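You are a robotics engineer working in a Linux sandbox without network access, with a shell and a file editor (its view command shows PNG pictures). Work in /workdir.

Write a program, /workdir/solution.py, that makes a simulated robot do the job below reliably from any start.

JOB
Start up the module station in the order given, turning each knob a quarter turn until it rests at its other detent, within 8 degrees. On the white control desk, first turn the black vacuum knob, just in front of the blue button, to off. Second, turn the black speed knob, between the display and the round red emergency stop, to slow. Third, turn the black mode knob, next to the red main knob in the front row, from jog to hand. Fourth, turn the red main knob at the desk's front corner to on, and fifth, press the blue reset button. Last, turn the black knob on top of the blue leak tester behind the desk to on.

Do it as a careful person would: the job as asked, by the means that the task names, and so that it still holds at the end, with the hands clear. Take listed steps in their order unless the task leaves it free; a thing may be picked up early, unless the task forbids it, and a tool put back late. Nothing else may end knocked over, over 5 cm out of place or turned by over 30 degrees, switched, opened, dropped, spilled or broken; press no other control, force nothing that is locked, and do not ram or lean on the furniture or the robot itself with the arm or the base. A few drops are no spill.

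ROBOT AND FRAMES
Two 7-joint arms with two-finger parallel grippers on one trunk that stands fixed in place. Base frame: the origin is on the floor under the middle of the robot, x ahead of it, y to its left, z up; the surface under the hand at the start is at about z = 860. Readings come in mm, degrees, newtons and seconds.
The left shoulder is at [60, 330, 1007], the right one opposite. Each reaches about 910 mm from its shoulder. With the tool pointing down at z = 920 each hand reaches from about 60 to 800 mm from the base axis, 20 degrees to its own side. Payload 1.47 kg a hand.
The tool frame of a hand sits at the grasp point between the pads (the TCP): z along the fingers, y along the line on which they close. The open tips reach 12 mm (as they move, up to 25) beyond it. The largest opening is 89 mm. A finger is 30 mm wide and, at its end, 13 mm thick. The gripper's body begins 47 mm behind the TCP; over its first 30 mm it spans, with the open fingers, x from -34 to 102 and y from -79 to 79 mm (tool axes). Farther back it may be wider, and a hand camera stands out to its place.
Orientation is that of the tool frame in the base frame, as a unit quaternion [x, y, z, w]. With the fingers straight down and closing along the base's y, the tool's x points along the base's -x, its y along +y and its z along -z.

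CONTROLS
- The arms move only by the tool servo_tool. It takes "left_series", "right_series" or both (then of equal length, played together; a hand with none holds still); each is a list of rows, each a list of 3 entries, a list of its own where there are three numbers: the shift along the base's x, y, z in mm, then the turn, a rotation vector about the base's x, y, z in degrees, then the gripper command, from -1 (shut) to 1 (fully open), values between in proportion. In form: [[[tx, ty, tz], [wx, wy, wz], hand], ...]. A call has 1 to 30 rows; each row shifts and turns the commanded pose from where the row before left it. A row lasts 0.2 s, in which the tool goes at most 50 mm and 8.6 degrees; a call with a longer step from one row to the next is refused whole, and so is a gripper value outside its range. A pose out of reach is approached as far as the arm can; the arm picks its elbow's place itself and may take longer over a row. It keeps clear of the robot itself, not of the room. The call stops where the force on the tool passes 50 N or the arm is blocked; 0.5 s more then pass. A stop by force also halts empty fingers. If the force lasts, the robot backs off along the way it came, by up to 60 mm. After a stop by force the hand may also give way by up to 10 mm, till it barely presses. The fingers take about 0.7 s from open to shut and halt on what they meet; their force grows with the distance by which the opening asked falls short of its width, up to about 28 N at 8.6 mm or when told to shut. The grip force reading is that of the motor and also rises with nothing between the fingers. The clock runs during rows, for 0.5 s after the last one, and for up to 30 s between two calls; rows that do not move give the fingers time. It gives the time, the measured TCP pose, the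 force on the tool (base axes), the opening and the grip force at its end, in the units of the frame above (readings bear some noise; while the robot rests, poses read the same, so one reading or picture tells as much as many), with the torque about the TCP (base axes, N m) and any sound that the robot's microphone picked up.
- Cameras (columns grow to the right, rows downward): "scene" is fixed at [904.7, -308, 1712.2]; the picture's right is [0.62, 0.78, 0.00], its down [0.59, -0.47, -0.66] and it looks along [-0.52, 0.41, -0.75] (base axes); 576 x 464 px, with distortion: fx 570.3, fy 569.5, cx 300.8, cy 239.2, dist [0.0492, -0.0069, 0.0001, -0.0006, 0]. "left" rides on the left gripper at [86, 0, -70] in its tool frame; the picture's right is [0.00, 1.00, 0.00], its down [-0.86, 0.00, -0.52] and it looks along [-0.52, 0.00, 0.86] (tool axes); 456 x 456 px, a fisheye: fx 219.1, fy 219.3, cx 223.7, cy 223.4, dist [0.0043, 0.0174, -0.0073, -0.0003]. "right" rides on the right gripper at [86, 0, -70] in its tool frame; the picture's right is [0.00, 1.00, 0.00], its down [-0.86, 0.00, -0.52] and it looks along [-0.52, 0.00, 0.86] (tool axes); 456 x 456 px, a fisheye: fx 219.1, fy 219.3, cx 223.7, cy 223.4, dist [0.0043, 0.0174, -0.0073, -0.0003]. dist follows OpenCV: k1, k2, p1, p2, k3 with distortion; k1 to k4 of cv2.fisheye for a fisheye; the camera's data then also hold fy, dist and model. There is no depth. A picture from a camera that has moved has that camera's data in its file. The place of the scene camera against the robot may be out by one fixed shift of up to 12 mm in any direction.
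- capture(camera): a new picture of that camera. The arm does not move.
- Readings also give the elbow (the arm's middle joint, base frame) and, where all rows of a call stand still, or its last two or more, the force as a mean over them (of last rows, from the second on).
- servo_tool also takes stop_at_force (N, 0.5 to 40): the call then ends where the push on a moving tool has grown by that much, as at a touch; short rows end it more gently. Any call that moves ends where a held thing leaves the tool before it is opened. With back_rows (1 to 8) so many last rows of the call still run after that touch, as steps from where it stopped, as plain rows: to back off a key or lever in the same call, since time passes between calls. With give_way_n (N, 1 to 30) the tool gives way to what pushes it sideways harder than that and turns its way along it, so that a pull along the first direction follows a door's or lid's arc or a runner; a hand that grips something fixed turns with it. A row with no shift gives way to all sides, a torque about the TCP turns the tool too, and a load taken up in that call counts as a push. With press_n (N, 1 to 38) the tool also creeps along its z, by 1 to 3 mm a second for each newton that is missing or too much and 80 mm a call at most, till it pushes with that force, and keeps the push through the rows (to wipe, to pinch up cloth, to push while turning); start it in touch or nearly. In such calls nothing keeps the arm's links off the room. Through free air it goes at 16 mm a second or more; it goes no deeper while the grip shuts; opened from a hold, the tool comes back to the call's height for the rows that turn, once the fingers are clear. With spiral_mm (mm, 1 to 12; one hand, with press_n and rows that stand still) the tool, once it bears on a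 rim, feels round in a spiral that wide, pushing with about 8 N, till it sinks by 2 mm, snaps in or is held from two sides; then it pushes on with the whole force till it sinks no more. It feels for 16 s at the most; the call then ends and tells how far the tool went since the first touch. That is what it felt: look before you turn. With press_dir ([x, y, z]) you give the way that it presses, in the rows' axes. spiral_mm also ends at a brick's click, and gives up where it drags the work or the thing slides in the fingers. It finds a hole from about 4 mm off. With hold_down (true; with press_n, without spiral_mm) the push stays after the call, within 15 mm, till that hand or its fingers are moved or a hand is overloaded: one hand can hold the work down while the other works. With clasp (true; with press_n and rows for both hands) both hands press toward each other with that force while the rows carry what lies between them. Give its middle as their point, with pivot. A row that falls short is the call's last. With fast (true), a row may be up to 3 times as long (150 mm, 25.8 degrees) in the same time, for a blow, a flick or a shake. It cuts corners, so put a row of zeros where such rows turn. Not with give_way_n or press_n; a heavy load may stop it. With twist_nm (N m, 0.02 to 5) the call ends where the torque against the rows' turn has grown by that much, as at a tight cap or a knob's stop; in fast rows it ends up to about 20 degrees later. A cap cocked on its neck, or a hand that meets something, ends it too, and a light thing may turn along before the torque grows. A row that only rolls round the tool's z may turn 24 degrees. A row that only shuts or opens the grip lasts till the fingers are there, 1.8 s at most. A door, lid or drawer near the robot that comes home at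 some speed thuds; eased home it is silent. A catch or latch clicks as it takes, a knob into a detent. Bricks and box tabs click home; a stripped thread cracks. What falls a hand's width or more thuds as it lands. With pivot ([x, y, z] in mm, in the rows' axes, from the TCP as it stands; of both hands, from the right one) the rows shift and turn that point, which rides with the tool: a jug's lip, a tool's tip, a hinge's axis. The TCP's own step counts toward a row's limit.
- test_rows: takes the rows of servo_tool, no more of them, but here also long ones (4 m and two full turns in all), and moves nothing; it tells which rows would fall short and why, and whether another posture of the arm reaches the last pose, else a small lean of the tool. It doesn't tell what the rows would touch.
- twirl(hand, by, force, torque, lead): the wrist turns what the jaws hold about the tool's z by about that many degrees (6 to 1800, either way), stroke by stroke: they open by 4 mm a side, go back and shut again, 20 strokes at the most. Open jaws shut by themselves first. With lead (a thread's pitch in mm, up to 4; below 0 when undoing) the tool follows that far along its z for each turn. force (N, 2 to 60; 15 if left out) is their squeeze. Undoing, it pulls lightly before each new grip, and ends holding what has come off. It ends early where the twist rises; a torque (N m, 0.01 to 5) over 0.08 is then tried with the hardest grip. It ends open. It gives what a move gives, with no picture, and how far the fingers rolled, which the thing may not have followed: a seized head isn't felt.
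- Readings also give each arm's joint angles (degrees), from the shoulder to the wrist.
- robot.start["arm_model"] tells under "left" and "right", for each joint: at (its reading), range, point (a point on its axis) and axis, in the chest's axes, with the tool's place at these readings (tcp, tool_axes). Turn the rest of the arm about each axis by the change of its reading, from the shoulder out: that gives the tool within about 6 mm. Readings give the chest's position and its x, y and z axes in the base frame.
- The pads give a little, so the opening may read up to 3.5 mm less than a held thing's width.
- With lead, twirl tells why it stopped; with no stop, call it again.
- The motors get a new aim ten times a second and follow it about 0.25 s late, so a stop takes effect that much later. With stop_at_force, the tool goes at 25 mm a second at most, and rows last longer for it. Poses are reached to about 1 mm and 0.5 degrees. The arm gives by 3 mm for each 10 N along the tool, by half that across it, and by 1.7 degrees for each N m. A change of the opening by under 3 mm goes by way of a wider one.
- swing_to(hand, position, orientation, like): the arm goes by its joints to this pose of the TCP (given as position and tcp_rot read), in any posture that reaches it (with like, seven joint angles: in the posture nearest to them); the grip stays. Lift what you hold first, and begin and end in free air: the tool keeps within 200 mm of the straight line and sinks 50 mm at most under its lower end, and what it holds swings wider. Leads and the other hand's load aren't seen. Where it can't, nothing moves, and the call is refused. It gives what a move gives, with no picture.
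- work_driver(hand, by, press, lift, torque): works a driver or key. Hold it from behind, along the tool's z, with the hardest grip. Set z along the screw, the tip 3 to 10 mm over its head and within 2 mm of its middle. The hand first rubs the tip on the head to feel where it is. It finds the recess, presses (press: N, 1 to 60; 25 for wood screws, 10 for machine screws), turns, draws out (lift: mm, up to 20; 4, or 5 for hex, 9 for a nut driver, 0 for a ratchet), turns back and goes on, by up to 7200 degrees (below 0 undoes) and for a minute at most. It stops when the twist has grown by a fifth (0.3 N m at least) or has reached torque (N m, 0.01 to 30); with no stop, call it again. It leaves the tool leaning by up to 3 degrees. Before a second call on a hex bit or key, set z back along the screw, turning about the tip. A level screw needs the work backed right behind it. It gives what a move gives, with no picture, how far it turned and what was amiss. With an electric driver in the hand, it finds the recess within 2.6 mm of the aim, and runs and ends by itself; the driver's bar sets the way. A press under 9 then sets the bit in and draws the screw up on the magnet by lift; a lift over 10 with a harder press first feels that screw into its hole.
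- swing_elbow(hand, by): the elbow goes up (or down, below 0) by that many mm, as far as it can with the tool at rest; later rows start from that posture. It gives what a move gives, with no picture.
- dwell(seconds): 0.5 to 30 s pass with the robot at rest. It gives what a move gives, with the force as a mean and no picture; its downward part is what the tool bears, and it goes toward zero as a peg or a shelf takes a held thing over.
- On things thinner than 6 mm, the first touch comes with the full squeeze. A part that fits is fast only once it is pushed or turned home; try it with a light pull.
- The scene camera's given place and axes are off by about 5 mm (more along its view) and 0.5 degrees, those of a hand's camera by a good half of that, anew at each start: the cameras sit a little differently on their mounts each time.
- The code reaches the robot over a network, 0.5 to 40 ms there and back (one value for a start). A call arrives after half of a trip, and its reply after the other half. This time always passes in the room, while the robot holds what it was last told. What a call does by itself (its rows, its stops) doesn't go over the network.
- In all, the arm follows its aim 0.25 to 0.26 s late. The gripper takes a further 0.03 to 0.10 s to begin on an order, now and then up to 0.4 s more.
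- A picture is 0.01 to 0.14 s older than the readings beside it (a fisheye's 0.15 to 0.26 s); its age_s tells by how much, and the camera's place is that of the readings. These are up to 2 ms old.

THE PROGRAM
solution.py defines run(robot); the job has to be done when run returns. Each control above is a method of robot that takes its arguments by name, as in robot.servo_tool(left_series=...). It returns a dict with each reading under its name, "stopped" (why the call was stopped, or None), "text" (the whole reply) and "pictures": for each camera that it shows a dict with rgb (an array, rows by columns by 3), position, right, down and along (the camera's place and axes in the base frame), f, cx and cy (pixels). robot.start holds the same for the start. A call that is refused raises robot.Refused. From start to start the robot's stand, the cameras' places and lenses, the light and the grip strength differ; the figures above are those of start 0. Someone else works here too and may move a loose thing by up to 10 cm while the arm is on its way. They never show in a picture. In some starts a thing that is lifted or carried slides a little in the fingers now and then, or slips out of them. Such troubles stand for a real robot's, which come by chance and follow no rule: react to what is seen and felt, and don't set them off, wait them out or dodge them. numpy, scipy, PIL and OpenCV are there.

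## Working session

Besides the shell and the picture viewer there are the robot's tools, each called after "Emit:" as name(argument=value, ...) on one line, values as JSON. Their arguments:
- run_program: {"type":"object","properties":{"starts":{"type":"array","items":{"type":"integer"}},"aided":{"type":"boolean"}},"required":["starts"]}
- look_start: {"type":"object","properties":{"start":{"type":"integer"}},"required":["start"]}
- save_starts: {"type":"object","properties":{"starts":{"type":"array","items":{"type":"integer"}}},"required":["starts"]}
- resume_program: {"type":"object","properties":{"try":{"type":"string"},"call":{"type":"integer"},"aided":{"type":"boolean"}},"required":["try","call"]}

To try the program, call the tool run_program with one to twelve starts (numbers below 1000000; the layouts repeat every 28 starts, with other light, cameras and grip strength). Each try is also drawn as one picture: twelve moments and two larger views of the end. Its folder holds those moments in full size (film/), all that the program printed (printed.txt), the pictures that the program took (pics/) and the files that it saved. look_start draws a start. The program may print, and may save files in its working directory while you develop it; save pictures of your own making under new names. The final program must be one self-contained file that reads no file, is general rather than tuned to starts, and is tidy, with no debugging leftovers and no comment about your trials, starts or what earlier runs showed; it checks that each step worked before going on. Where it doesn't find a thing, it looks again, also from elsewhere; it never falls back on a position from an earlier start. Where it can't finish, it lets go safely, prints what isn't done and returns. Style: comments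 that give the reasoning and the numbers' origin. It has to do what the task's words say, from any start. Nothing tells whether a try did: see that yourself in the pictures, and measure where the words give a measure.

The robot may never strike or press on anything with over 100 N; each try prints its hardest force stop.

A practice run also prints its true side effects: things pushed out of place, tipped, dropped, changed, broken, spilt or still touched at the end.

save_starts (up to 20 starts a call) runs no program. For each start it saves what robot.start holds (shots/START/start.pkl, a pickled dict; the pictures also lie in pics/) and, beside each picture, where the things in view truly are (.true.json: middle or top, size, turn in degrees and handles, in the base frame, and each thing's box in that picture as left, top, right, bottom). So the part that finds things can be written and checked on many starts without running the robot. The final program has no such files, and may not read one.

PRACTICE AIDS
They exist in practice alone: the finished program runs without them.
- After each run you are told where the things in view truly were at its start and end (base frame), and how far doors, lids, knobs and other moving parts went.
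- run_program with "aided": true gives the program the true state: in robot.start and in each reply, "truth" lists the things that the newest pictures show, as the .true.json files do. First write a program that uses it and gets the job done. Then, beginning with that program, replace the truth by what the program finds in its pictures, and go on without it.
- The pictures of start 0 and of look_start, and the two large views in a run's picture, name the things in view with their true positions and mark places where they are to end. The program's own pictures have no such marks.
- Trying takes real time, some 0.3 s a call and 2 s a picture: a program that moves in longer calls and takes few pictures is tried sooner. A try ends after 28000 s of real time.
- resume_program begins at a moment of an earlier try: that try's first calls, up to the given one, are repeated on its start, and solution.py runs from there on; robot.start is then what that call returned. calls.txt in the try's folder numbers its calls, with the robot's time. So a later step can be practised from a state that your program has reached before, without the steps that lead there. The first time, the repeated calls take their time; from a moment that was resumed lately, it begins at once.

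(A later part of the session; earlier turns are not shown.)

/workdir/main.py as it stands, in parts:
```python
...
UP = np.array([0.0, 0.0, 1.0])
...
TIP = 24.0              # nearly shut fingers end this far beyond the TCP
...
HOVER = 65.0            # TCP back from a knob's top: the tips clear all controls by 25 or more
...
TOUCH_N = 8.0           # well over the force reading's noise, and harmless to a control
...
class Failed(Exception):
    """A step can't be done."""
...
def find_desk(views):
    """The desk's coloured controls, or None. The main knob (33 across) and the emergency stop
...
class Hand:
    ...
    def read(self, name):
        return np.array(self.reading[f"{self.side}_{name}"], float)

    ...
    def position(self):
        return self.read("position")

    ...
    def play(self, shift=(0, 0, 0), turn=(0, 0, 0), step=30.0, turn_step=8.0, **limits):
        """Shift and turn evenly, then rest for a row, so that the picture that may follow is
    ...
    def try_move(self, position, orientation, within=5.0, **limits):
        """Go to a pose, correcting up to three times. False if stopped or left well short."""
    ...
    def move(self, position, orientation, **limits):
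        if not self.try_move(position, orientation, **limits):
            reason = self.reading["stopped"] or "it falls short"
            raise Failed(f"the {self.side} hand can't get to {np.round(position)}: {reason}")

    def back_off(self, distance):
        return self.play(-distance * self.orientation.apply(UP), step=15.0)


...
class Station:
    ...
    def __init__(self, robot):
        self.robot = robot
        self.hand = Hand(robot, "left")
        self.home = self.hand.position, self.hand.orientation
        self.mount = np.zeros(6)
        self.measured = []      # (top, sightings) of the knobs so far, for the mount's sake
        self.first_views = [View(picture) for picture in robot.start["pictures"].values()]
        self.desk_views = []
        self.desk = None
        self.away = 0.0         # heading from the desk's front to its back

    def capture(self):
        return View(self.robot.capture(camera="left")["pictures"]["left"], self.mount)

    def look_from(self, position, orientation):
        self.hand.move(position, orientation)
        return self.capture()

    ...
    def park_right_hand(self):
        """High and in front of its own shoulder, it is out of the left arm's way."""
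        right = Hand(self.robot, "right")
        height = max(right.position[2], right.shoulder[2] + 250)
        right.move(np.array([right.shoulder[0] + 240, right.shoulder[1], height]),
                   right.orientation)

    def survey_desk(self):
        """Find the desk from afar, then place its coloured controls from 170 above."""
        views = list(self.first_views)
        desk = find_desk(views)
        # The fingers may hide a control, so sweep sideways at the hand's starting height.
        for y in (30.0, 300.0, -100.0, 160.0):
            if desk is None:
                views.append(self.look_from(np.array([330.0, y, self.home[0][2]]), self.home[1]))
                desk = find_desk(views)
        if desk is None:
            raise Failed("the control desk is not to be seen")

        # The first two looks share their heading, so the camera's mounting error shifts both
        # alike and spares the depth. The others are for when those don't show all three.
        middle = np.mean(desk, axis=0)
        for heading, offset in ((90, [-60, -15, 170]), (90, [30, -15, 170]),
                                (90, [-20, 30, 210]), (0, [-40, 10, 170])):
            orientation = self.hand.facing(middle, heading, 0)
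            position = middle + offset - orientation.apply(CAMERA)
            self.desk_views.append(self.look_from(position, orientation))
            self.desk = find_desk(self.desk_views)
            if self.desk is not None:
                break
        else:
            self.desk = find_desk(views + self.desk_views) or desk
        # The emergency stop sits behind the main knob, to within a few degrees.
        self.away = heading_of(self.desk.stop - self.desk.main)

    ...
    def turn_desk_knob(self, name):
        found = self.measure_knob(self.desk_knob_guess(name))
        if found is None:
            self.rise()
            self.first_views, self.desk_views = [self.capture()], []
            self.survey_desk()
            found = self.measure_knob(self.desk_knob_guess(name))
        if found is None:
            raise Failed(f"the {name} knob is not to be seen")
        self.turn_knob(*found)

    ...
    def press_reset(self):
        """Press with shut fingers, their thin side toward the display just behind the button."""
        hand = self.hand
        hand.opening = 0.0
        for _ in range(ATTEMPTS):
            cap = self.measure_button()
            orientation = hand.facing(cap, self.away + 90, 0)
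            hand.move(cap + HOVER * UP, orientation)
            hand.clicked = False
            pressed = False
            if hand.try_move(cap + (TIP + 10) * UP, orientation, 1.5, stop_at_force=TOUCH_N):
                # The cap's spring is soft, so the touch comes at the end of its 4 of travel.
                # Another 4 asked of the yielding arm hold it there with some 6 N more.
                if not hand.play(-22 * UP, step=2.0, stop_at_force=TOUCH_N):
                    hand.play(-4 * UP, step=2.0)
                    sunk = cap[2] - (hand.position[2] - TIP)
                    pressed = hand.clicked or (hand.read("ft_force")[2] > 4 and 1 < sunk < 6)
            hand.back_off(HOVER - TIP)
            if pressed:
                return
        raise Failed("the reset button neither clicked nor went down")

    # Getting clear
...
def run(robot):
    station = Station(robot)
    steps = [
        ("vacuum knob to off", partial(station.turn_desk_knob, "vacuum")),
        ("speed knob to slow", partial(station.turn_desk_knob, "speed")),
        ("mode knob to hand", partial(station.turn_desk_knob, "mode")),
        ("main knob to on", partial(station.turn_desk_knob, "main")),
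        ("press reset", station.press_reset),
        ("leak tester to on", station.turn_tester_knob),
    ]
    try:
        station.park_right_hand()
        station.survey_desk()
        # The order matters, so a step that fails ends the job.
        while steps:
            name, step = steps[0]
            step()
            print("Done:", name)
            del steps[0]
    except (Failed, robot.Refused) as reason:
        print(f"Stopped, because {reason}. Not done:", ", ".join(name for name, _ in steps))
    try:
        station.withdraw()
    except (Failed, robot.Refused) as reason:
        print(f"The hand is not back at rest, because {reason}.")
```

View /workdir/runs/007_start56/film.png

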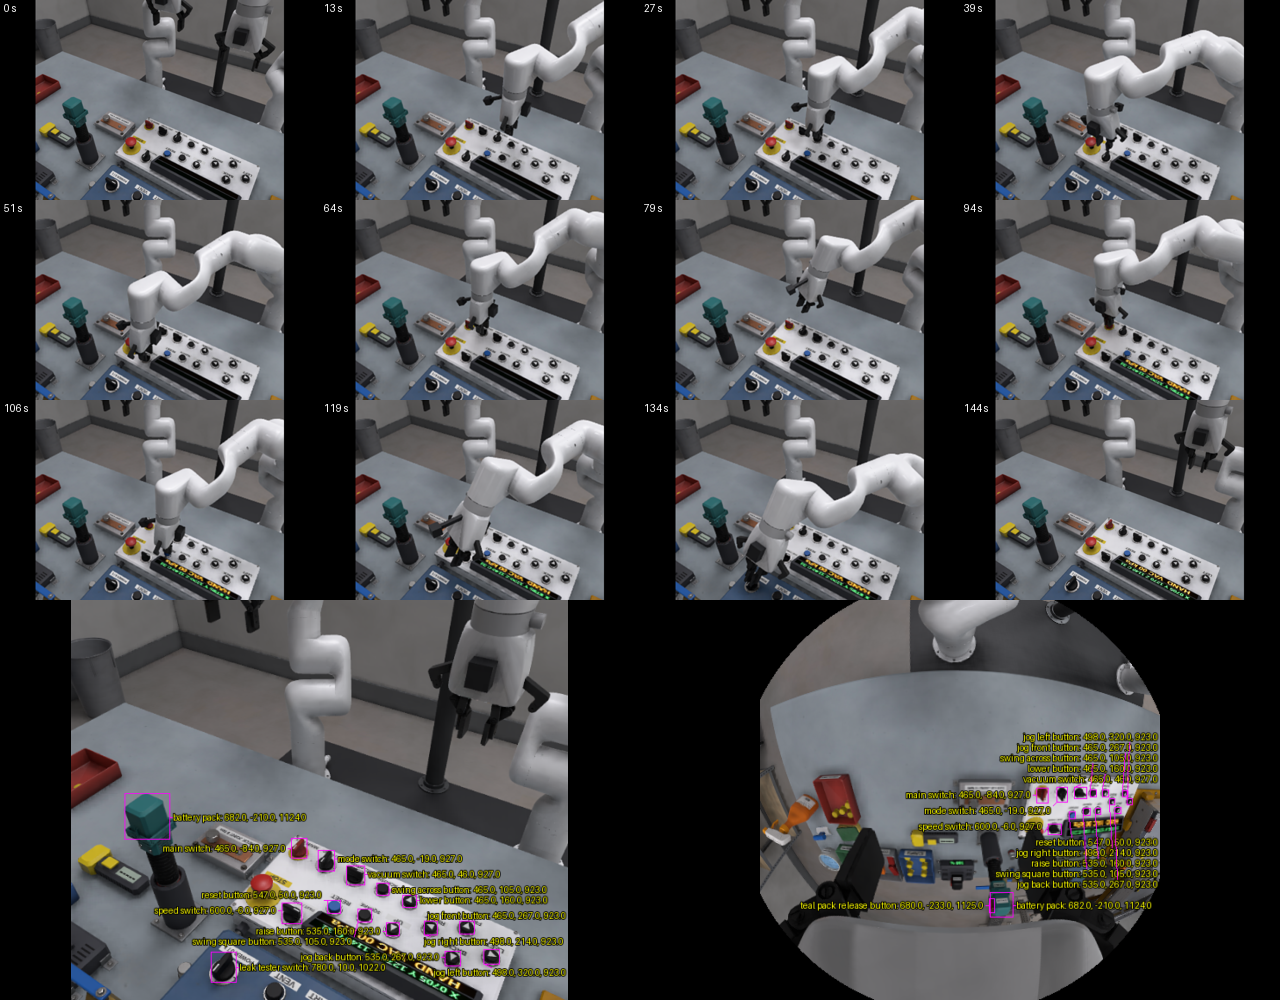

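```bash
cd /workdir && python - <<'E'
s=open('main.py').read()
def rep(a,b):
    global s
    assert s.count(a)==1,(s.count(a),a)
    s=s.replace(a,b)
rep('''            hand.clicked = False
            pressed = False
            if hand.try_move(cap + (TIP + 10) * UP, orientation, 1.5, stop_at_force=TOUCH_N):
                # The cap's spring is soft, so the touch comes at the end of its 4 of travel.
                # Another 4 asked of the yielding arm hold it there with some 6 N more.
                if not hand.play(-22 * UP, step=2.0, stop_at_force=TOUCH_N):
                    hand.play(-4 * UP, step=2.0)
                    sunk = cap[2] - (hand.position[2] - TIP)
                    pressed = hand.clicked or (hand.read("ft_force")[2] > 4 and 1 < sunk < 6)
            hand.back_off(HOVER - TIP)
            if pressed:
                return
        raise Failed("the reset button neither clicked nor went down")
''','''            hand.clicked = False
            # The patch takes in the cap's sides, so its middle lies up to 8 under the top.
            if hand.try_move(cap + (TIP + 18) * UP, orientation, 1.5, stop_at_force=TOUCH_N):
                # The cap's spring is soft, so the touch comes at the end of its 4 of travel.
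                # Another 4 asked of the yielding arm hold it there with some 6 N more.
                if not hand.play(-30 * UP, step=2.0, stop_at_force=TOUCH_N):
                    hand.play(-4 * UP, step=2.0)
            hand.back_off(HOVER - TIP)
            if hand.clicked:
                return
        raise Failed("the reset button doesn't click")
''')
rep('''        self.desk_views = []
        self.desk = None
''','''        self.desk = None
''')
rep('''    def survey_desk(self):
        """Find the desk from afar, then place its coloured controls from 170 above."""
        views = list(self.first_views)
        desk = find_desk(views)
''','''    def survey_desk(self, views):
        """Find the desk from afar, then place its coloured controls from 170 above."""
        views, close_views = list(views), []
        desk = find_desk(views)
''')
rep('''            self.desk_views.append(self.look_from(position, orientation))
            self.desk = find_desk(self.desk_views)
''','''            close_views.append(self.look_from(position, orientation))
            self.desk = find_desk(close_views)
''')
rep("find_desk(views + self.desk_views) or desk","find_desk(views + close_views) or desk")
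rep('''            self.first_views, self.desk_views = [self.capture()], []
            self.survey_desk()
''','''            self.survey_desk([self.capture()])
''')
rep("        station.survey_desk()\n","        station.survey_desk(station.first_views)\n")
rep('''        right.move(np.array([right.shoulder[0] + 240, right.shoulder[1], height]),
                   right.orientation)
''','''        right.move(np.array([right.shoulder[0] + 240, right.shoulder[1], height]),
                   right.orientation, within=30.0)
''')
open('main.py','w').write(s)
E
cat main.py dev.py > solution.py; python -c "import solution"
cat > rep.py <<'E'
"""Short digest of dev logs."""
import sys,re,ast,numpy as np,glob,os
for d in sorted(glob.glob(sys.argv[1])):
    s=int(d.split('start')[1]); L=open(d+'/log.txt').read().splitlines()
    mk=[ast.literal_eval(l.split('measure_knob')[1].strip()) for l in L if '# measure_knob' in l]
    rk=[ast.literal_eval(l.split('read_knob')[1].strip()) for l in L if '# read_knob' in l]
    dy=round((mk[0][0][1]-46)/50)*50 if mk and mk[0] else 0
    T=np.array([[465,46,943],[600,-6,943],[465,-19,943],[465,-84,943],[780,10,1038]])+[0,dy,0]
    es=[]
    for m in mk:
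        if m is None: es.append('None'); continue
        e=np.array(m[0])-T; e=e[np.linalg.norm(e,axis=1).argmin()]; es.append('%.1f/%+.1f/%+.1f'%(np.hypot(*e[:2]),e[2],(m[1]+45)%90-45))
    F=[np.linalg.norm(ast.literal_eval(re.search(r'F (\[.*?\])',l).group(1))) for l in L if ' F [' in l]
    Tz=[abs(float(re.search(r'Tz (\S+)',l).group(1))) for l in L if ' F [' in l]
    q7=[ast.literal_eval(re.search(r'q4,7 (\[.*?\])',l).group(1)) for l in L if ' F [' in l and ' l ' in l]
    b=[(np.array(ast.literal_eval(l.split('measure_button')[1].strip()))-[547,50+dy,927]).round(1).tolist() for l in L if '# measure_button' in l]
    ver=[ast.literal_eval(L[j].split('read_knob')[1].strip())[1] for i,l in enumerate(L) if '# stroke' in l for j in [next((k for k in range(i,len(L)) if 'read_knob' in L[k]),None)] if j]
    print(s,'dy',dy,'knobs',es,'btn',b,'\n    reads',len(rk),'none',sum(r[1] is None for r in rk),'strokes',sum('# stroke' in l for l in L),'clicks',sum('click' in l for l in L),'verify',[v and v[1] for v in ver],'Fmax %.1f Tz %.2f'%(max(F),max(Tz)),'q4',min(q[0] for q in q7),max(q[0] for q in q7),'q7',min(q[1] for q in q7),'finds',sum('find_things' in l for l in L))
E
python rep.py 'runs/007_*'
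```

```text
56 dy 0 knobs ['0.9/+2.0/+0.0', '0.6/-0.1/-0.2', '0.6/+0.3/+0.2', '0.4/+0.0/-0.2', '0.3/-1.5/-0.7'] btn [[-0.7, 0.8, -7.4]] 
    reads 20 none 0 strokes 5 clicks 6 verify [89.6, 90.7, -0.4, -0.8, -1.9] Fmax 11.7 Tz 0.54 q4 48.2 142.2 q7 -160.4 finds 9
```

Emit:
run_program(starts=[11,15,2,0,106,25,110,100])

```text
start 11: the program ran to its end; ended at 150 s after 98 calls; force stops 0; side effects: none; picture: runs/008_start11/film.png
truly, at the start (base frame, mm): vacuum switch middle [465.0, 96.0, 927.0], turned to 90.0 degrees (shut 0.0, open 90.0); speed switch middle [600.0, 44.0, 927.0], turned to 90.0 degrees (shut 0.0, open 90.0); mode switch middle [465.0, 31.0, 927.0], turned to 0.0 degrees (shut 0.0, open 90.0); main switch middle [465.0, -34.0, 927.0], turned to 0.0 degrees (shut 0.0, open 90.0); reset button middle [547.0, 100.0, 923.0], slid to -0.0 (shut 0.0, open 4.0); leak tester switch middle [780.0, 60.0, 1022.0], turned to 0.0 degrees (shut 0.0, open 90.0); battery pack middle [682.0, -160.0, 1124.0], turned -90.0 degrees; teal pack release button middle [680.0, -183.0, 1125.0], turned to -0.0 degrees (shut 0.0, open 8.0); lower button middle [465.0, 210.0, 923.0], slid to -0.0 (shut 0.0, open 4.0); swing across button middle [465.0, 155.0, 923.0], slid to -0.0 (shut 0.0, open 4.0); jog front button middle [465.0, 317.0, 923.0], slid to -0.0 (shut 0.0, open 4.0); jog right button middle [498.0, 264.0, 923.0], slid to -0.0 (shut 0.0, open 4.0); raise button middle [535.0, 210.0, 923.0], slid to -0.0 (shut 0.0, open 4.0); swing square button middle [535.0, 155.0, 923.0], slid to -0.0 (shut 0.0, open 4.0); knurled nut middle [510.0, -225.0, 901.0], turned -90.0 degrees; cordless nutrunner middle [680.0, -160.0, 986.0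], turned -90.0 degrees
truly, at the end (base frame, mm): vacuum switch middle [465.0, 96.0, 927.0], turned to -0.0 degrees (shut 0.0, open 90.0); speed switch middle [600.0, 44.0, 927.0], turned to -0.0 degrees (shut 0.0, open 90.0); mode switch middle [465.0, 31.0, 927.0], turned to 90.0 degrees (shut 0.0, open 90.0); main switch middle [465.0, -34.0, 927.0], turned to 90.0 degrees (shut 0.0, open 90.0); reset button middle [547.0, 100.0, 923.0], slid to -0.0 (shut 0.0, open 4.0); leak tester switch middle [780.0, 60.0, 1022.0], turned to 90.0 degrees (shut 0.0, open 90.0); lower button middle [465.0, 210.0, 923.0], slid to -0.0 (shut 0.0, open 4.0); swing across button middle [465.0, 155.0, 923.0], slid to -0.0 (shut 0.0, open 4.0); jog front button middle [465.0, 317.0, 923.0], slid to -0.0 (shut 0.0, open 4.0); jog right button middle [498.0, 264.0, 923.0], slid to -0.0 (shut 0.0, open 4.0); raise button middle [535.0, 210.0, 923.0], slid to -0.0 (shut 0.0, open 4.0); swing square button middle [535.0, 155.0, 923.0], slid to -0.0 (shut 0.0, open 4.0); jog back button middle [535.0, 317.0, 923.0], slid to -0.0 (shut 0.0, open 4.0); jog left button middle [498.0, 370.0, 923.0], slid to -0.0 (shut 0.0, open 4.0); knurled nut middle [510.0, -225.0, 901.0], turned -90.0 degrees; teal pack release button middle [680.0, -183.0, 1125.0], turned to -0.0 degrees (shut 0.0, open 8.0)
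truly, parts that move: vacuum switch turns from 0 (shut) to 90 (open) degrees: 90 at the start, -0 to 90 on the way, -0 at the end; speed switch turns from 0 (shut) to 90 (open) degrees: 90 at the start, -0 to 90 on the way, -0 at the end; mode switch turns from 0 (shut) to 90 (open) degrees: 0 at the start, 0 to 90 on the way, 90 at the end; main switch turns from 0 (shut) to 90 (open) degrees: 0 at the start, 0 to 90 on the way, 90 at the end; reset button slides from 0 (shut) to 4 (open) mm: -0 at the start, -0 to 4 on the way, -0 at the end; leak tester switch turns from 0 (shut) to 90 (open) degrees: 0 at the start, 0 to 90 on the way, 90 at the end; teal pack release button turns from 0 (shut) to 8 (open) degrees: -0 at the start, -0 to -0 on the way, -0 at the end; lower button slides from 0 (shut) to 4 (open) mm: -0 at the start, -0 to -0 on the way, -0 at the end
Done: vacuum knob to off
Done: speed knob to slow
Done: mode knob to hand
Done: main knob to on
Done: press reset
Done: leak tester to on

start 15: the program ran to its end; ended at 142 s after 93 calls; force stops 0; side effects: none; picture: runs/008_start15/film.png
truly, at the start (base frame, mm): vacuum switch middle [465.0, 96.0, 927.0], turned to 90.0 degrees (shut 0.0, open 90.0); speed switch middle [600.0, 44.0, 927.0], turned to 90.0 degrees (shut 0.0, open 90.0); mode switch middle [465.0, 31.0, 927.0], turned to 0.0 degrees (shut 0.0, open 90.0); main switch middle [465.0, -34.0, 927.0], turned to 0.0 degrees (shut 0.0, open 90.0); reset button middle [547.0, 100.0, 923.0], slid to -0.0 (shut 0.0, open 4.0); leak tester switch middle [780.0, 60.0, 1022.0], turned to 0.0 degrees (shut 0.0, open 90.0); battery pack middle [682.0, -160.0, 1124.0], turned -90.0 degrees; knurled nut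 middle [510.0, -225.0, 901.0], turned -90.0 degrees; emergency stop button middle [588.0, -29.0, 944.0], slid to 0.0 (shut 0.0, open 8.0); cordless nutrunner middle [680.0, -160.0, 986.0], turned -90.0 degrees; swing across button middle [465.0, 155.0, 923.0], slid to -0.0 (shut 0.0, open 4.0); lower button middle [465.0, 210.0, 923.0], slid to -0.0 (shut 0.0, open 4.0); jog right button middle [498.0, 264.0, 923.0], slid to -0.0 (shut 0.0, open 4.0); swing square button middle [535.0, 155.0, 923.0], slid to -0.0 (shut 0.0, open 4.0); jog front button middle [465.0, 317.0, 923.0], slid to -0.0 (shut 0.0, open 4.0); raise button middle [535.0, 210.0, 923.0], slid to -0.0 (shut 0.0, open 4.0)
truly, at the end (base frame, mm): vacuum switch middle [465.0, 96.0, 927.0], turned to -0.0 degrees (shut 0.0, open 90.0); speed switch middle [600.0, 44.0, 927.0], turned to -0.0 degrees (shut 0.0, open 90.0); mode switch middle [465.0, 31.0, 927.0], turned to 90.0 degrees (shut 0.0, open 90.0); main switch middle [465.0, -34.0, 927.0], turned to 90.0 degrees (shut 0.0, open 90.0); reset button middle [547.0, 100.0, 923.0], slid to -0.0 (shut 0.0, open 4.0); leak tester switch middle [780.0, 60.0, 1022.0], turned to 90.0 degrees (shut 0.0, open 90.0); swing across button middle [465.0, 155.0, 923.0], slid to -0.0 (shut 0.0, open 4.0); lower button middle [465.0, 210.0, 923.0], slid to -0.0 (shut 0.0, open 4.0); knurled nut middle [510.0, -225.0, 901.0], turned -90.0 degrees; teal pack release button middle [680.0, -183.0, 1125.0], turned to -0.0 degrees (shut 0.0, open 8.0); jog right button middle [498.0, 264.0, 923.0], slid to -0.0 (shut 0.0, open 4.0); swing square button middle [535.0, 155.0, 923.0], slid to -0.0 (shut 0.0, open 4.0); jog front button middle [465.0, 317.0, 923.0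], slid to -0.0 (shut 0.0, open 4.0); battery pack middle [682.0, -160.0, 1124.0], turned -90.0 degrees; raise button middle [535.0, 210.0, 923.0], slid to -0.0 (shut 0.0, open 4.0)
truly, parts that move: vacuum switch turns from 0 (shut) to 90 (open) degrees: 90 at the start, -0 to 90 on the way, -0 at the end; speed switch turns from 0 (shut) to 90 (open) degrees: 90 at the start, -0 to 90 on the way, -0 at the end; mode switch turns from 0 (shut) to 90 (open) degrees: 0 at the start, 0 to 90 on the way, 90 at the end; main switch turns from 0 (shut) to 90 (open) degrees: 0 at the start, 0 to 90 on the way, 90 at the end; reset button slides from 0 (shut) to 4 (open) mm: -0 at the start, -0 to 4 on the way, -0 at the end; leak tester switch turns from 0 (shut) to 90 (open) degrees: 0 at the start, 0 to 90 on the way, 90 at the end; emergency stop button slides from 0 (shut) to 8 (open) mm: 0 at the start, 0 to 0 on the way, 0 at the end; swing across button slides from 0 (shut) to 4 (open) mm: -0 at the start, -0 to -0 on the way, -0 at the end
Done: vacuum knob to off
Done: speed knob to slow
Done: mode knob to hand
Done: main knob to on
Done: press reset
Done: leak tester to on

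start 2: the program ran to its end; ended at 144 s after 94 calls; force stops 0; side effects: none; picture: runs/008_start2/film.png
truly, at the start (base frame, mm): vacuum switch middle [465.0, 96.0, 927.0], turned to 90.0 degrees (shut 0.0, open 90.0); speed switch middle [600.0, 44.0, 927.0], turned to 90.0 degrees (shut 0.0, open 90.0); mode switch middle [465.0, 31.0, 927.0], turned to 0.0 degrees (shut 0.0, open 90.0); main switch middle [465.0, -34.0, 927.0], turned to 0.0 degrees (shut 0.0, open 90.0); reset button middle [547.0, 100.0, 923.0], slid to -0.0 (shut 0.0, open 4.0); leak tester switch middle [780.0, 60.0, 1022.0], turned to 0.0 degrees (shut 0.0, open 90.0); battery pack middle [682.0, -160.0, 1124.0], turned -90.0 degrees; knurled nut middle [510.0, -225.0, 901.0], turned -90.0 degrees; emergency stop button middle [588.0, -29.0, 944.0], slid to 0.0 (shut 0.0, open 8.0); cordless nutrunner middle [680.0, -160.0, 986.0], turned -90.0 degrees; swing across button middle [465.0, 155.0, 923.0], slid to -0.0 (shut 0.0, open 4.0); lower button middle [465.0, 210.0, 923.0], slid to -0.0 (shut 0.0, open 4.0); jog right button middle [498.0, 264.0, 923.0], slid to -0.0 (shut 0.0, open 4.0); swing square button middle [535.0, 155.0, 923.0], slid to -0.0 (shut 0.0, open 4.0); jog front button middle [465.0, 317.0, 923.0], slid to -0.0 (shut 0.0, open 4.0); raise button middle [535.0, 210.0, 923.0], slid to -0.0 (shut 0.0, open 4.0)
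truly, at the end (base frame, mm): vacuum switch middle [465.0, 96.0, 927.0], turned to -0.0 degrees (shut 0.0, open 90.0); speed switch middle [600.0, 44.0, 927.0], turned to -0.0 degrees (shut 0.0, open 90.0); mode switch middle [465.0, 31.0, 927.0], turned to 90.0 degrees (shut 0.0, open 90.0); main switch middle [465.0, -34.0, 927.0], turned to 90.0 degrees (shut 0.0, open 90.0); reset button middle [547.0, 100.0, 923.0], slid to -0.0 (shut 0.0, open 4.0); leak tester switch middle [780.0, 60.0, 1022.0], turned to 90.0 degrees (shut 0.0, open 90.0); swing across button middle [465.0, 155.0, 923.0], slid to -0.0 (shut 0.0, open 4.0); lower button middle [465.0, 210.0, 923.0], slid to -0.0 (shut 0.0, open 4.0); knurled nut middle [510.0, -225.0, 901.0], turned -90.0 degrees; teal pack release button middle [680.0, -183.0, 1125.0], turned to -0.0 degrees (shut 0.0, open 8.0); battery pack middle [682.0, -160.0, 1124.0], turned -90.0 degrees; jog right button middle [498.0, 264.0, 923.0], slid to -0.0 (shut 0.0, open 4.0); swing square button middle [535.0, 155.0, 923.0], slid to -0.0 (shut 0.0, open 4.0); jog front button middle [465.0, 317.0, 923.0], slid to -0.0 (shut 0.0, open 4.0); raise button middle [535.0, 210.0, 923.0], slid to -0.0 (shut 0.0, open 4.0)
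truly, parts that move: vacuum switch turns from 0 (shut) to 90 (open) degrees: 90 at the start, -0 to 90 on the way, -0 at the end; speed switch turns from 0 (shut) to 90 (open) degrees: 90 at the start, -0 to 90 on the way, -0 at the end; mode switch turns from 0 (shut) to 90 (open) degrees: 0 at the start, 0 to 90 on the way, 90 at the end; main switch turns from 0 (shut) to 90 (open) degrees: 0 at the start, 0 to 90 on the way, 90 at the end; reset button slides from 0 (shut) to 4 (open) mm: -0 at the start, -0 to 4 on the way, -0 at the end; leak tester switch turns from 0 (shut) to 90 (open) degrees: 0 at the start, 0 to 90 on the way, 90 at the end; emergency stop button slides from 0 (shut) to 8 (open) mm: 0 at the start, 0 to 0 on the way, 0 at the end; swing across button slides from 0 (shut) to 4 (open) mm: -0 at the start, -0 to -0 on the way, -0 at the end
Done: vacuum knob to off
Done: speed knob to slow
Done: mode knob to hand
Done: main knob to on
Done: press reset
Done: leak tester to on

start 0: the program ran to its end; ended at 143 s after 94 calls; force stops 0; side effects: none; picture: runs/008_start0/film.png
truly, at the start (base frame, mm): vacuum switch middle [465.0, 46.0, 927.0], turned to 90.0 degrees (shut 0.0, open 90.0); speed switch middle [600.0, -6.0, 927.0], turned to 90.0 degrees (shut 0.0, open 90.0); mode switch middle [465.0, -19.0, 927.0], turned to 0.0 degrees (shut 0.0, open 90.0); main switch middle [465.0, -84.0, 927.0], turned to 0.0 degrees (shut 0.0, open 90.0); reset button middle [547.0, 50.0, 923.0], slid to -0.0 (shut 0.0, open 4.0); leak tester switch middle [780.0, 10.0, 1022.0], turned to 0.0 degrees (shut 0.0, open 90.0); battery pack middle [682.0, -210.0, 1124.0], turned -90.0 degrees; teal pack release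 button middle [680.0, -233.0, 1125.0], turned to -0.0 degrees (shut 0.0, open 8.0); swing across button middle [465.0, 105.0, 923.0], slid to -0.0 (shut 0.0, open 4.0); lower button middle [465.0, 160.0, 923.0], slid to -0.0 (shut 0.0, open 4.0); jog front button middle [465.0, 267.0, 923.0], slid to -0.0 (shut 0.0, open 4.0); jog right button middle [498.0, 214.0, 923.0], slid to -0.0 (shut 0.0, open 4.0); emergency stop button middle [588.0, -79.0, 944.0], slid to 0.0 (shut 0.0, open 8.0); cordless nutrunner middle [680.0, -210.0, 986.0], turned -90.0 degrees; knurled nut middle [510.0, -275.0, 901.0], turned -90.0 degrees; swing square button middle [535.0, 105.0, 923.0], slid to -0.0 (shut 0.0, open 4.0)
truly, at the end (base frame, mm): vacuum switch middle [465.0, 46.0, 927.0], turned to -0.0 degrees (shut 0.0, open 90.0); speed switch middle [600.0, -6.0, 927.0], turned to -0.0 degrees (shut 0.0, open 90.0); mode switch middle [465.0, -19.0, 927.0], turned to 90.0 degrees (shut 0.0, open 90.0); main switch middle [465.0, -84.0, 927.0], turned to 90.0 degrees (shut 0.0, open 90.0); reset button middle [547.0, 50.0, 923.0], slid to -0.0 (shut 0.0, open 4.0); leak tester switch middle [780.0, 10.0, 1022.0], turned to 90.0 degrees (shut 0.0, open 90.0); lower button middle [465.0, 160.0, 923.0], slid to -0.0 (shut 0.0, open 4.0); swing across button middle [465.0, 105.0, 923.0], slid to -0.0 (shut 0.0, open 4.0); jog front button middle [465.0, 267.0, 923.0], slid to -0.0 (shut 0.0, open 4.0); jog right button middle [498.0, 214.0, 923.0], slid to -0.0 (shut 0.0, open 4.0); teal pack release button middle [680.0, -233.0, 1125.0], turned to -0.0 degrees (shut 0.0, open 8.0); raise button middle [535.0, 160.0, 923.0], slid to -0.0 (shut 0.0, open 4.0); swing square button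 middle [535.0, 105.0, 923.0], slid to -0.0 (shut 0.0, open 4.0); battery pack middle [682.0, -210.0, 1124.0], turned -90.0 degrees; knurled nut middle [510.0, -275.0, 901.0], turned -90.0 degrees; jog back button middle [535.0, 267.0, 923.0], slid to -0.0 (shut 0.0, open 4.0)
truly, parts that move: vacuum switch turns from 0 (shut) to 90 (open) degrees: 90 at the start, -0 to 90 on the way, -0 at the end; speed switch turns from 0 (shut) to 90 (open) degrees: 90 at the start, -0 to 90 on the way, -0 at the end; mode switch turns from 0 (shut) to 90 (open) degrees: 0 at the start, 0 to 90 on the way, 90 at the end; main switch turns from 0 (shut) to 90 (open) degrees: 0 at the start, 0 to 90 on the way, 90 at the end; reset button slides from 0 (shut) to 4 (open) mm: -0 at the start, -0 to 4 on the way, -0 at the end; leak tester switch turns from 0 (shut) to 90 (open) degrees: 0 at the start, 0 to 90 on the way, 90 at the end; teal pack release button turns from 0 (shut) to 8 (open) degrees: -0 at the start, -0 to -0 on the way, -0 at the end; swing across button slides from 0 (shut) to 4 (open) mm: -0 at the start, -0 to -0 on the way, -0 at the end
Done: vacuum knob to off
Done: speed knob to slow
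Done: mode knob to hand
Done: main knob to on
Done: press reset
Done: leak tester to on

start 106: the program ran to its end; ended at 154 s after 97 calls; force stops 0; side effects: none; picture: runs/008_start106/film.png
truly, at the start (base frame, mm): vacuum switch middle [465.0, 96.0, 927.0], turned to 90.0 degrees (shut 0.0, open 90.0); speed switch middle [600.0, 44.0, 927.0], turned to 90.0 degrees (shut 0.0, open 90.0); mode switch middle [465.0, 31.0, 927.0], turned to 0.0 degrees (shut 0.0, open 90.0); main switch middle [465.0, -34.0, 927.0], turned to 0.0 degrees (shut 0.0, open 90.0); reset button middle [547.0, 100.0, 923.0], slid to -0.0 (shut 0.0, open 4.0); leak tester switch middle [780.0, 60.0, 1022.0], turned to 0.0 degrees (shut 0.0, open 90.0); swing across button middle [465.0, 155.0, 923.0], slid to -0.0 (shut 0.0, open 4.0); lower button middle [465.0, 210.0, 923.0], slid to -0.0 (shut 0.0, open 4.0); jog right button middle [498.0, 264.0, 923.0], slid to -0.0 (shut 0.0, open 4.0); swing square button middle [535.0, 155.0, 923.0], slid to -0.0 (shut 0.0, open 4.0); raise button middle [535.0, 210.0, 923.0], slid to -0.0 (shut 0.0, open 4.0); jog front button middle [465.0, 317.0, 923.0], slid to -0.0 (shut 0.0, open 4.0); jog back button middle [535.0, 317.0, 923.0], slid to -0.0 (shut 0.0, open 4.0); jog left button middle [498.0, 370.0, 923.0], slid to -0.0 (shut 0.0, open 4.0); emergency stop button middle [588.0, -29.0, 944.0], slid to 0.0 (shut 0.0, open 8.0); battery pack middle [682.0, -160.0, 1124.0], turned -90.0 degrees
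truly, at the end (base frame, mm): vacuum switch middle [465.0, 96.0, 927.0], turned to -0.0 degrees (shut 0.0, open 90.0); speed switch middle [600.0, 44.0, 927.0], turned to -0.0 degrees (shut 0.0, open 90.0); mode switch middle [465.0, 31.0, 927.0], turned to 90.0 degrees (shut 0.0, open 90.0); main switch middle [465.0, -34.0, 927.0], turned to 90.0 degrees (shut 0.0, open 90.0); reset button middle [547.0, 100.0, 923.0], slid to -0.0 (shut 0.0, open 4.0); leak tester switch middle [780.0, 60.0, 1022.0], turned to 90.0 degrees (shut 0.0, open 90.0); swing across button middle [465.0, 155.0, 923.0], slid to -0.0 (shut 0.0, open 4.0); lower button middle [465.0, 210.0, 923.0], slid to -0.0 (shut 0.0, open 4.0); jog right button middle [498.0, 264.0, 923.0], slid to -0.0 (shut 0.0, open 4.0); swing square button middle [535.0, 155.0, 923.0], slid to -0.0 (shut 0.0, open 4.0); raise button middle [535.0, 210.0, 923.0], slid to -0.0 (shut 0.0, open 4.0); jog front button middle [465.0, 317.0, 923.0], slid to -0.0 (shut 0.0, open 4.0); jog back button middle [535.0, 317.0, 923.0], slid to -0.0 (shut 0.0, open 4.0); jog left button middle [498.0, 370.0, 923.0], slid to -0.0 (shut 0.0, open 4.0); emergency stop button middle [588.0, -29.0, 944.0], slid to 0.0 (shut 0.0, open 8.0); teal pack release button middle [680.0, -183.0, 1125.0], turned to -0.0 degrees (shut 0.0, open 8.0)
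truly, parts that move: vacuum switch turns from 0 (shut) to 90 (open) degrees: 90 at the start, -0 to 90 on the way, -0 at the end; speed switch turns from 0 (shut) to 90 (open) degrees: 90 at the start, -0 to 90 on the way, -0 at the end; mode switch turns from 0 (shut) to 90 (open) degrees: 0 at the start, 0 to 90 on the way, 90 at the end; main switch turns from 0 (shut) to 90 (open) degrees: 0 at the start, 0 to 90 on the way, 90 at the end; reset button slides from 0 (shut) to 4 (open) mm: -0 at the start, -0 to 4 on the way, -0 at the end; leak tester switch turns from 0 (shut) to 90 (open) degrees: 0 at the start, 0 to 90 on the way, 90 at the end; swing across button slides from 0 (shut) to 4 (open) mm: -0 at the start, -0 to -0 on the way, -0 at the end; lower button slides from 0 (shut) to 4 (open) mm: -0 at the start, -0 to -0 on the way, -0 at the end
Done: vacuum knob to off
Done: speed knob to slow
Done: mode knob to hand
Done: main knob to on
Done: press reset
Done: leak tester to on

start 25: the program ran to its end; ended at 147 s after 98 calls; force stops 0; side effects: none; picture: runs/008_start25/film.png
truly, at the start (base frame, mm): vacuum switch middle [465.0, 96.0, 927.0], turned to 90.0 degrees (shut 0.0, open 90.0); speed switch middle [600.0, 44.0, 927.0], turned to 90.0 degrees (shut 0.0, open 90.0); mode switch middle [465.0, 31.0, 927.0], turned to 0.0 degrees (shut 0.0, open 90.0); main switch middle [465.0, -34.0, 927.0], turned to 0.0 degrees (shut 0.0, open 90.0); reset button middle [547.0, 100.0, 923.0], slid to -0.0 (shut 0.0, open 4.0); leak tester switch middle [780.0, 60.0, 1022.0], turned to 0.0 degrees (shut 0.0, open 90.0); battery pack middle [682.0, -160.0, 1124.0], turned -90.0 degrees; lower button middle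 [465.0, 210.0, 923.0], slid to -0.0 (shut 0.0, open 4.0); swing across button middle [465.0, 155.0, 923.0], slid to -0.0 (shut 0.0, open 4.0); jog front button middle [465.0, 317.0, 923.0], slid to -0.0 (shut 0.0, open 4.0); jog right button middle [498.0, 264.0, 923.0], slid to -0.0 (shut 0.0, open 4.0); knurled nut middle [510.0, -225.0, 901.0], turned -90.0 degrees; emergency stop button middle [588.0, -29.0, 944.0], slid to 0.0 (shut 0.0, open 8.0); cordless nutrunner middle [680.0, -160.0, 986.0], turned -90.0 degrees; raise button middle [535.0, 210.0, 923.0], slid to -0.0 (shut 0.0, open 4.0); swing square button middle [535.0, 155.0, 923.0], slid to -0.0 (shut 0.0, open 4.0)
truly, at the end (base frame, mm): vacuum switch middle [465.0, 96.0, 927.0], turned to -0.0 degrees (shut 0.0, open 90.0); speed switch middle [600.0, 44.0, 927.0], turned to -0.0 degrees (shut 0.0, open 90.0); mode switch middle [465.0, 31.0, 927.0], turned to 90.0 degrees (shut 0.0, open 90.0); main switch middle [465.0, -34.0, 927.0], turned to 90.0 degrees (shut 0.0, open 90.0); reset button middle [547.0, 100.0, 923.0], slid to -0.0 (shut 0.0, open 4.0); leak tester switch middle [780.0, 60.0, 1022.0], turned to 90.0 degrees (shut 0.0, open 90.0); lower button middle [465.0, 210.0, 923.0], slid to -0.0 (shut 0.0, open 4.0); swing across button middle [465.0, 155.0, 923.0], slid to -0.0 (shut 0.0, open 4.0); jog front button middle [465.0, 317.0, 923.0], slid to -0.0 (shut 0.0, open 4.0); jog right button middle [498.0, 264.0, 923.0], slid to -0.0 (shut 0.0, open 4.0); raise button middle [535.0, 210.0, 923.0], slid to -0.0 (shut 0.0, open 4.0); swing square button middle [535.0, 155.0, 923.0], slid to -0.0 (shut 0.0, open 4.0); jog back button middle [535.0, 317.0, 923.0], slid to -0.0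 (shut 0.0, open 4.0); jog left button middle [498.0, 370.0, 923.0], slid to -0.0 (shut 0.0, open 4.0); knurled nut middle [510.0, -225.0, 901.0], turned -90.0 degrees; teal pack release button middle [680.0, -183.0, 1125.0], turned to -0.0 degrees (shut 0.0, open 8.0)
truly, parts that move: vacuum switch turns from 0 (shut) to 90 (open) degrees: 90 at the start, -0 to 90 on the way, -0 at the end; speed switch turns from 0 (shut) to 90 (open) degrees: 90 at the start, -0 to 90 on the way, -0 at the end; mode switch turns from 0 (shut) to 90 (open) degrees: 0 at the start, 0 to 90 on the way, 90 at the end; main switch turns from 0 (shut) to 90 (open) degrees: 0 at the start, 0 to 90 on the way, 90 at the end; reset button slides from 0 (shut) to 4 (open) mm: -0 at the start, -0 to 4 on the way, -0 at the end; leak tester switch turns from 0 (shut) to 90 (open) degrees: 0 at the start, 0 to 90 on the way, 90 at the end; lower button slides from 0 (shut) to 4 (open) mm: -0 at the start, -0 to -0 on the way, -0 at the end; swing across button slides from 0 (shut) to 4 (open) mm: -0 at the start, -0 to -0 on the way, -0 at the end
Done: vacuum knob to off
Done: speed knob to slow
Done: mode knob to hand
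Done: main knob to on
Done: press reset
Done: leak tester to on

start 110: the program ran to its end; ended at 150 s after 98 calls; force stops 0; side effects: none; picture: runs/008_start110/film.png
truly, at the start (base frame, mm): vacuum switch middle [465.0, 96.0, 927.0], turned to 90.0 degrees (shut 0.0, open 90.0); speed switch middle [600.0, 44.0, 927.0], turned to 90.0 degrees (shut 0.0, open 90.0); mode switch middle [465.0, 31.0, 927.0], turned to 0.0 degrees (shut 0.0, open 90.0); main switch middle [465.0, -34.0, 927.0], turned to 0.0 degrees (shut 0.0, open 90.0); reset button middle [547.0, 100.0, 923.0], slid to -0.0 (shut 0.0, open 4.0); leak tester switch middle [780.0, 60.0, 1022.0], turned to 0.0 degrees (shut 0.0, open 90.0); swing across button middle [465.0, 155.0, 923.0], slid to -0.0 (shut 0.0, open 4.0); lower button middle [465.0, 210.0, 923.0], slid to -0.0 (shut 0.0, open 4.0); jog right button middle [498.0, 264.0, 923.0], slid to -0.0 (shut 0.0, open 4.0); jog front button middle [465.0, 317.0, 923.0], slid to -0.0 (shut 0.0, open 4.0); swing square button middle [535.0, 155.0, 923.0], slid to -0.0 (shut 0.0, open 4.0); raise button middle [535.0, 210.0, 923.0], slid to -0.0 (shut 0.0, open 4.0); jog back button middle [535.0, 317.0, 923.0], slid to -0.0 (shut 0.0, open 4.0); jog left button middle [498.0, 370.0, 923.0], slid to -0.0 (shut 0.0, open 4.0); battery pack middle [682.0, -160.0, 1124.0], turned -90.0 degrees; emergency stop button middle [588.0, -29.0, 944.0], slid to 0.0 (shut 0.0, open 8.0)
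truly, at the end (base frame, mm): vacuum switch middle [465.0, 96.0, 927.0], turned to -0.0 degrees (shut 0.0, open 90.0); speed switch middle [600.0, 44.0, 927.0], turned to -0.0 degrees (shut 0.0, open 90.0); mode switch middle [465.0, 31.0, 927.0], turned to 90.0 degrees (shut 0.0, open 90.0); main switch middle [465.0, -34.0, 927.0], turned to 90.0 degrees (shut 0.0, open 90.0); reset button middle [547.0, 100.0, 923.0], slid to -0.0 (shut 0.0, open 4.0); leak tester switch middle [780.0, 60.0, 1022.0], turned to 90.0 degrees (shut 0.0, open 90.0); swing across button middle [465.0, 155.0, 923.0], slid to -0.0 (shut 0.0, open 4.0); lower button middle [465.0, 210.0, 923.0], slid to -0.0 (shut 0.0, open 4.0); jog right button middle [498.0, 264.0, 923.0], slid to -0.0 (shut 0.0, open 4.0); swing square button middle [535.0, 155.0, 923.0], slid to -0.0 (shut 0.0, open 4.0); jog front button middle [465.0, 317.0, 923.0], slid to -0.0 (shut 0.0, open 4.0); raise button middle [535.0, 210.0, 923.0], slid to -0.0 (shut 0.0, open 4.0); jog back button middle [535.0, 317.0, 923.0], slid to -0.0 (shut 0.0, open 4.0); jog left button middle [498.0, 370.0, 923.0], slid to -0.0 (shut 0.0, open 4.0); teal pack release button middle [680.0, -183.0, 1125.0], turned to -0.0 degrees (shut 0.0, open 8.0); emergency stop button middle [588.0, -29.0, 944.0], slid to 0.0 (shut 0.0, open 8.0)
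truly, parts that move: vacuum switch turns from 0 (shut) to 90 (open) degrees: 90 at the start, -0 to 90 on the way, -0 at the end; speed switch turns from 0 (shut) to 90 (open) degrees: 90 at the start, -0 to 90 on the way, -0 at the end; mode switch turns from 0 (shut) to 90 (open) degrees: 0 at the start, 0 to 90 on the way, 90 at the end; main switch turns from 0 (shut) to 90 (open) degrees: 0 at the start, 0 to 90 on the way, 90 at the end; reset button slides from 0 (shut) to 4 (open) mm: -0 at the start, -0 to 4 on the way, -0 at the end; leak tester switch turns from 0 (shut) to 90 (open) degrees: 0 at the start, 0 to 90 on the way, 90 at the end; swing across button slides from 0 (shut) to 4 (open) mm: -0 at the start, -0 to -0 on the way, -0 at the end; lower button slides from 0 (shut) to 4 (open) mm: -0 at the start, -0 to -0 on the way, -0 at the end
Done: vacuum knob to off
Done: speed knob to slow
Done: mode knob to hand
Done: main knob to on
Done: press reset
Done: leak tester to on

start 100: the program ran to its end; ended at 169 s after 116 calls; force stops 0; side effects: none; picture: runs/008_start100/film.png
truly, at the start (base frame, mm): vacuum switch middle [465.0, 146.0, 927.0], turned to 90.0 degrees (shut 0.0, open 90.0); speed switch middle [600.0, 94.0, 927.0], turned to 90.0 degrees (shut 0.0, open 90.0); mode switch middle [465.0, 81.0, 927.0], turned to 0.0 degrees (shut 0.0, open 90.0); main switch middle [465.0, 16.0, 927.0], turned to 0.0 degrees (shut 0.0, open 90.0); reset button middle [547.0, 150.0, 923.0], slid to -0.0 (shut 0.0, open 4.0); leak tester switch middle [780.0, 110.0, 1022.0], turned to 0.0 degrees (shut 0.0, open 90.0); battery pack middle [682.0, -110.0, 1124.0], turned -90.0 degrees; knurled nut middle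 [510.0, -175.0, 901.0], turned -90.0 degrees; emergency stop button middle [588.0, 21.0, 944.0], slid to 0.0 (shut 0.0, open 8.0); cordless nutrunner middle [680.0, -110.0, 986.0], turned -90.0 degrees; swing across button middle [465.0, 205.0, 923.0], slid to -0.0 (shut 0.0, open 4.0); swing square button middle [535.0, 205.0, 923.0], slid to -0.0 (shut 0.0, open 4.0); lower button middle [465.0, 260.0, 923.0], slid to -0.0 (shut 0.0, open 4.0); raise button middle [535.0, 260.0, 923.0], slid to -0.0 (shut 0.0, open 4.0); jog right button middle [498.0, 314.0, 923.0], slid to -0.0 (shut 0.0, open 4.0)
truly, at the end (base frame, mm): vacuum switch middle [465.0, 146.0, 927.0], turned to -0.0 degrees (shut 0.0, open 90.0); speed switch middle [600.0, 94.0, 927.0], turned to -0.0 degrees (shut 0.0, open 90.0); mode switch middle [465.0, 81.0, 927.0], turned to 90.0 degrees (shut 0.0, open 90.0); main switch middle [465.0, 16.0, 927.0], turned to 90.0 degrees (shut 0.0, open 90.0); reset button middle [547.0, 150.0, 923.0], slid to -0.0 (shut 0.0, open 4.0); leak tester switch middle [780.0, 110.0, 1022.0], turned to 88.9 degrees (shut 0.0, open 90.0); swing across button middle [465.0, 205.0, 923.0], slid to -0.0 (shut 0.0, open 4.0); lower button middle [465.0, 260.0, 923.0], slid to -0.0 (shut 0.0, open 4.0); knurled nut middle [510.0, -175.0, 901.0], turned -90.0 degrees; swing square button middle [535.0, 205.0, 923.0], slid to -0.0 (shut 0.0, open 4.0); teal pack release button middle [680.0, -133.0, 1125.0], turned to -0.0 degrees (shut 0.0, open 8.0)
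truly, parts that move: vacuum switch turns from 0 (shut) to 90 (open) degrees: 90 at the start, -0 to 90 on the way, -0 at the end; speed switch turns from 0 (shut) to 90 (open) degrees: 90 at the start, -0 to 90 on the way, -0 at the end; mode switch turns from 0 (shut) to 90 (open) degrees: 0 at the start, 0 to 90 on the way, 90 at the end; main switch turns from 0 (shut) to 90 (open) degrees: 0 at the start, 0 to 90 on the way, 90 at the end; reset button slides from 0 (shut) to 4 (open) mm: -0 at the start, -0 to 4 on the way, -0 at the end; leak tester switch turns from 0 (shut) to 90 (open) degrees: 0 at the start, 0 to 88.9 on the way, 88.9 at the end; emergency stop button slides from 0 (shut) to 8 (open) mm: 0 at the start, 0 to 0 on the way, 0 at the end; swing across button slides from 0 (shut) to 4 (open) mm: -0 at the start, -0 to -0 on the way, -0 at the end
Done: vacuum knob to off
Done: speed knob to slow
Done: mode knob to hand
Done: main knob to on
Done: press reset
Done: leak tester to on
```

```bash
cd /workdir && python rep.py 'runs/008_*'; grep -n "find_things\|measure_\|stroke" runs/008_start100/log.txt | cut -c1-170
```

```text
0 dy 0 knobs ['0.2/+3.2/+0.2', '0.5/+1.9/+0.1', '0.2/+0.2/-0.1', '0.4/-0.7/+0.2', '0.9/-1.6/+0.2'] btn [[0.5, 0.5, -5.4]] 
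    reads 20 none 0 strokes 5 clicks 6 verify [89.6, 90.5, -0.1, 0.4, -1.0] Fmax 9.5 Tz 0.54 q4 50.7 141.6 q7 -153.6 finds 9
100 dy 100 knobs ['1.1/-2.1/+0.1', '0.5/-0.8/-0.1', '0.5/+0.2/+0.2', '0.9/-1.8/+0.6', '1.2/-3.3/+1.2', '0.7/-1.2/+0.1'] btn [[0.3, 0.1, -6.5]] 
    reads 26 none 0 strokes 6 clicks 6 verify [90.2, 89.9, 0.2, 0.3, 90.5, 0.7] Fmax 12.1 Tz 0.52 q4 47.7 149.9 q7 -156.6 finds 9
106 dy 50 knobs ['1.2/-2.7/+1.0', '1.1/-3.0/+0.3', '1.3/-0.7/-0.3', '0.4/-1.7/+0.0', '0.4/-1.6/-0.4'] btn [[0.5, -0.3, -8.3]] 
    reads 20 none 0 strokes 5 clicks 6 verify [90.5, 90.8, -0.2, -0.6, -0.3] Fmax 11.0 Tz 0.53 q4 50.4 146.2 q7 -158.9 finds 9
11 dy 50 knobs ['0.6/-0.3/-0.3', '0.8/+0.2/+0.2', '0.6/-1.6/-0.1', '1.0/-1.1/+0.8', '1.4/-2.2/+0.3'] btn [[0.9, 0.7, -8.7]] 
    reads 20 none 0 strokes 5 clicks 6 verify [89.7, 90.3, 0.2, 0.2, 0.4] Fmax 13.7 Tz 0.46 q4 50.4 145.9 q7 -160.9 finds 11
110 dy 50 knobs ['0.6/-1.7/-0.1', '0.5/-0.9/+0.2', '0.8/-1.3/-0.3', '0.6/-0.8/+0.1', '2.0/-4.2/-0.1'] btn [[0.7, 0.6, -8.1]] 
    reads 20 none 0 strokes 5 clicks 6 verify [90.3, 90.2, -0.1, -0.2, -0.9] Fmax 15.0 Tz 0.46 q4 49.4 146.2 q7 -156.5 finds 9
15 dy 50 knobs ['0.9/+2.1/-0.1', '0.2/+0.4/+0.2', '0.5/+0.0/+0.3', '0.5/+0.4/-0.2', '0.3/-1.1/+0.0'] btn [[-0.2, -0.3, -3.6]] 
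    reads 20 none 0 strokes 5 clicks 6 verify [89.3, 89.9, -0.4, 0.2, -0.6] Fmax 9.3 Tz 0.48 q4 50.7 146.2 q7 -153.9 finds 9
2 dy 50 knobs ['0.0/+1.2/+0.5', '0.8/-1.8/+0.7', '0.6/-0.6/+0.6', '0.5/-0.9/+0.2', '0.6/-1.6/-0.1'] btn [[0.5, -0.1, -6.0]] 
    reads 20 none 0 strokes 5 clicks 6 verify [90.4, 90.6, -0.2, 0.0, -0.6] Fmax 11.0 Tz 0.65 q4 50.0 146.6 q7 -155.4 finds 9
25 dy 50 knobs ['0.6/-2.2/+0.3', '0.6/-0.1/-0.1', '0.8/-2.0/+0.5', '1.1/-2.4/+0.3', '0.9/-2.5/+0.0'] btn [[-0.3, 1.3, -7.2]] 
    reads 20 none 0 strokes 5 clicks 6 verify [89.8, 90.0, -0.0, 0.1, -1.1] Fmax 9.5 Tz 0.44 q4 50.9 147.1 q7 -160.3 finds 9
2:   # find_things (3, 'red', [[471.0, 15.0, 911.0], [597.0, 21.0, 935.0], [570.0, -58.0, 763.0]])
3:   # find_things (3, 'blue', [[555.0, 154.0, 908.0]])
5:   # find_things (1, 'red', [])
6:   # find_things (1, 'blue', [])
8:   # find_things (2, 'red', [[467.0, 11.0, 922.0], [591.0, 18.0, 944.0]])
9:   # find_things (2, 'blue', [[549.0, 148.0, 917.0]])
18:   # measure_knob ([466.1, 146.2, 940.9], 0.1)
28:   # stroke (0, 0.1, 90.1)
39:   # measure_knob ([600.5, 94.0, 942.2], -0.1)
47:   # stroke (0, -0.1, 89.9)
58:   # measure_knob ([465.5, 80.9, 943.2], 90.2)
68:   # stroke (0, 90.2, 0.2)
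79:   # measure_knob ([465.9, 16.0, 941.2], 90.6)
86:   # stroke (0, 90.6, 0.6)
90:   # find_things (1, 'blue', [])
92:   # find_things (2, 'blue', [[547.0, 150.0, 921.0]])
93:   # measure_button [547.3, 150.1, 920.5]
103:   # find_things (5, 'black', [[795.0, 110.0, 999.0]])
112:   # measure_knob ([781.2, 110.3, 1034.7], 91.2)
117:   # stroke (23, 91.2, 1.2)
132:   # measure_knob ([780.6, 110.3, 1036.8], 90.1)
140:   # stroke (23, 90.1, 1.2)
```

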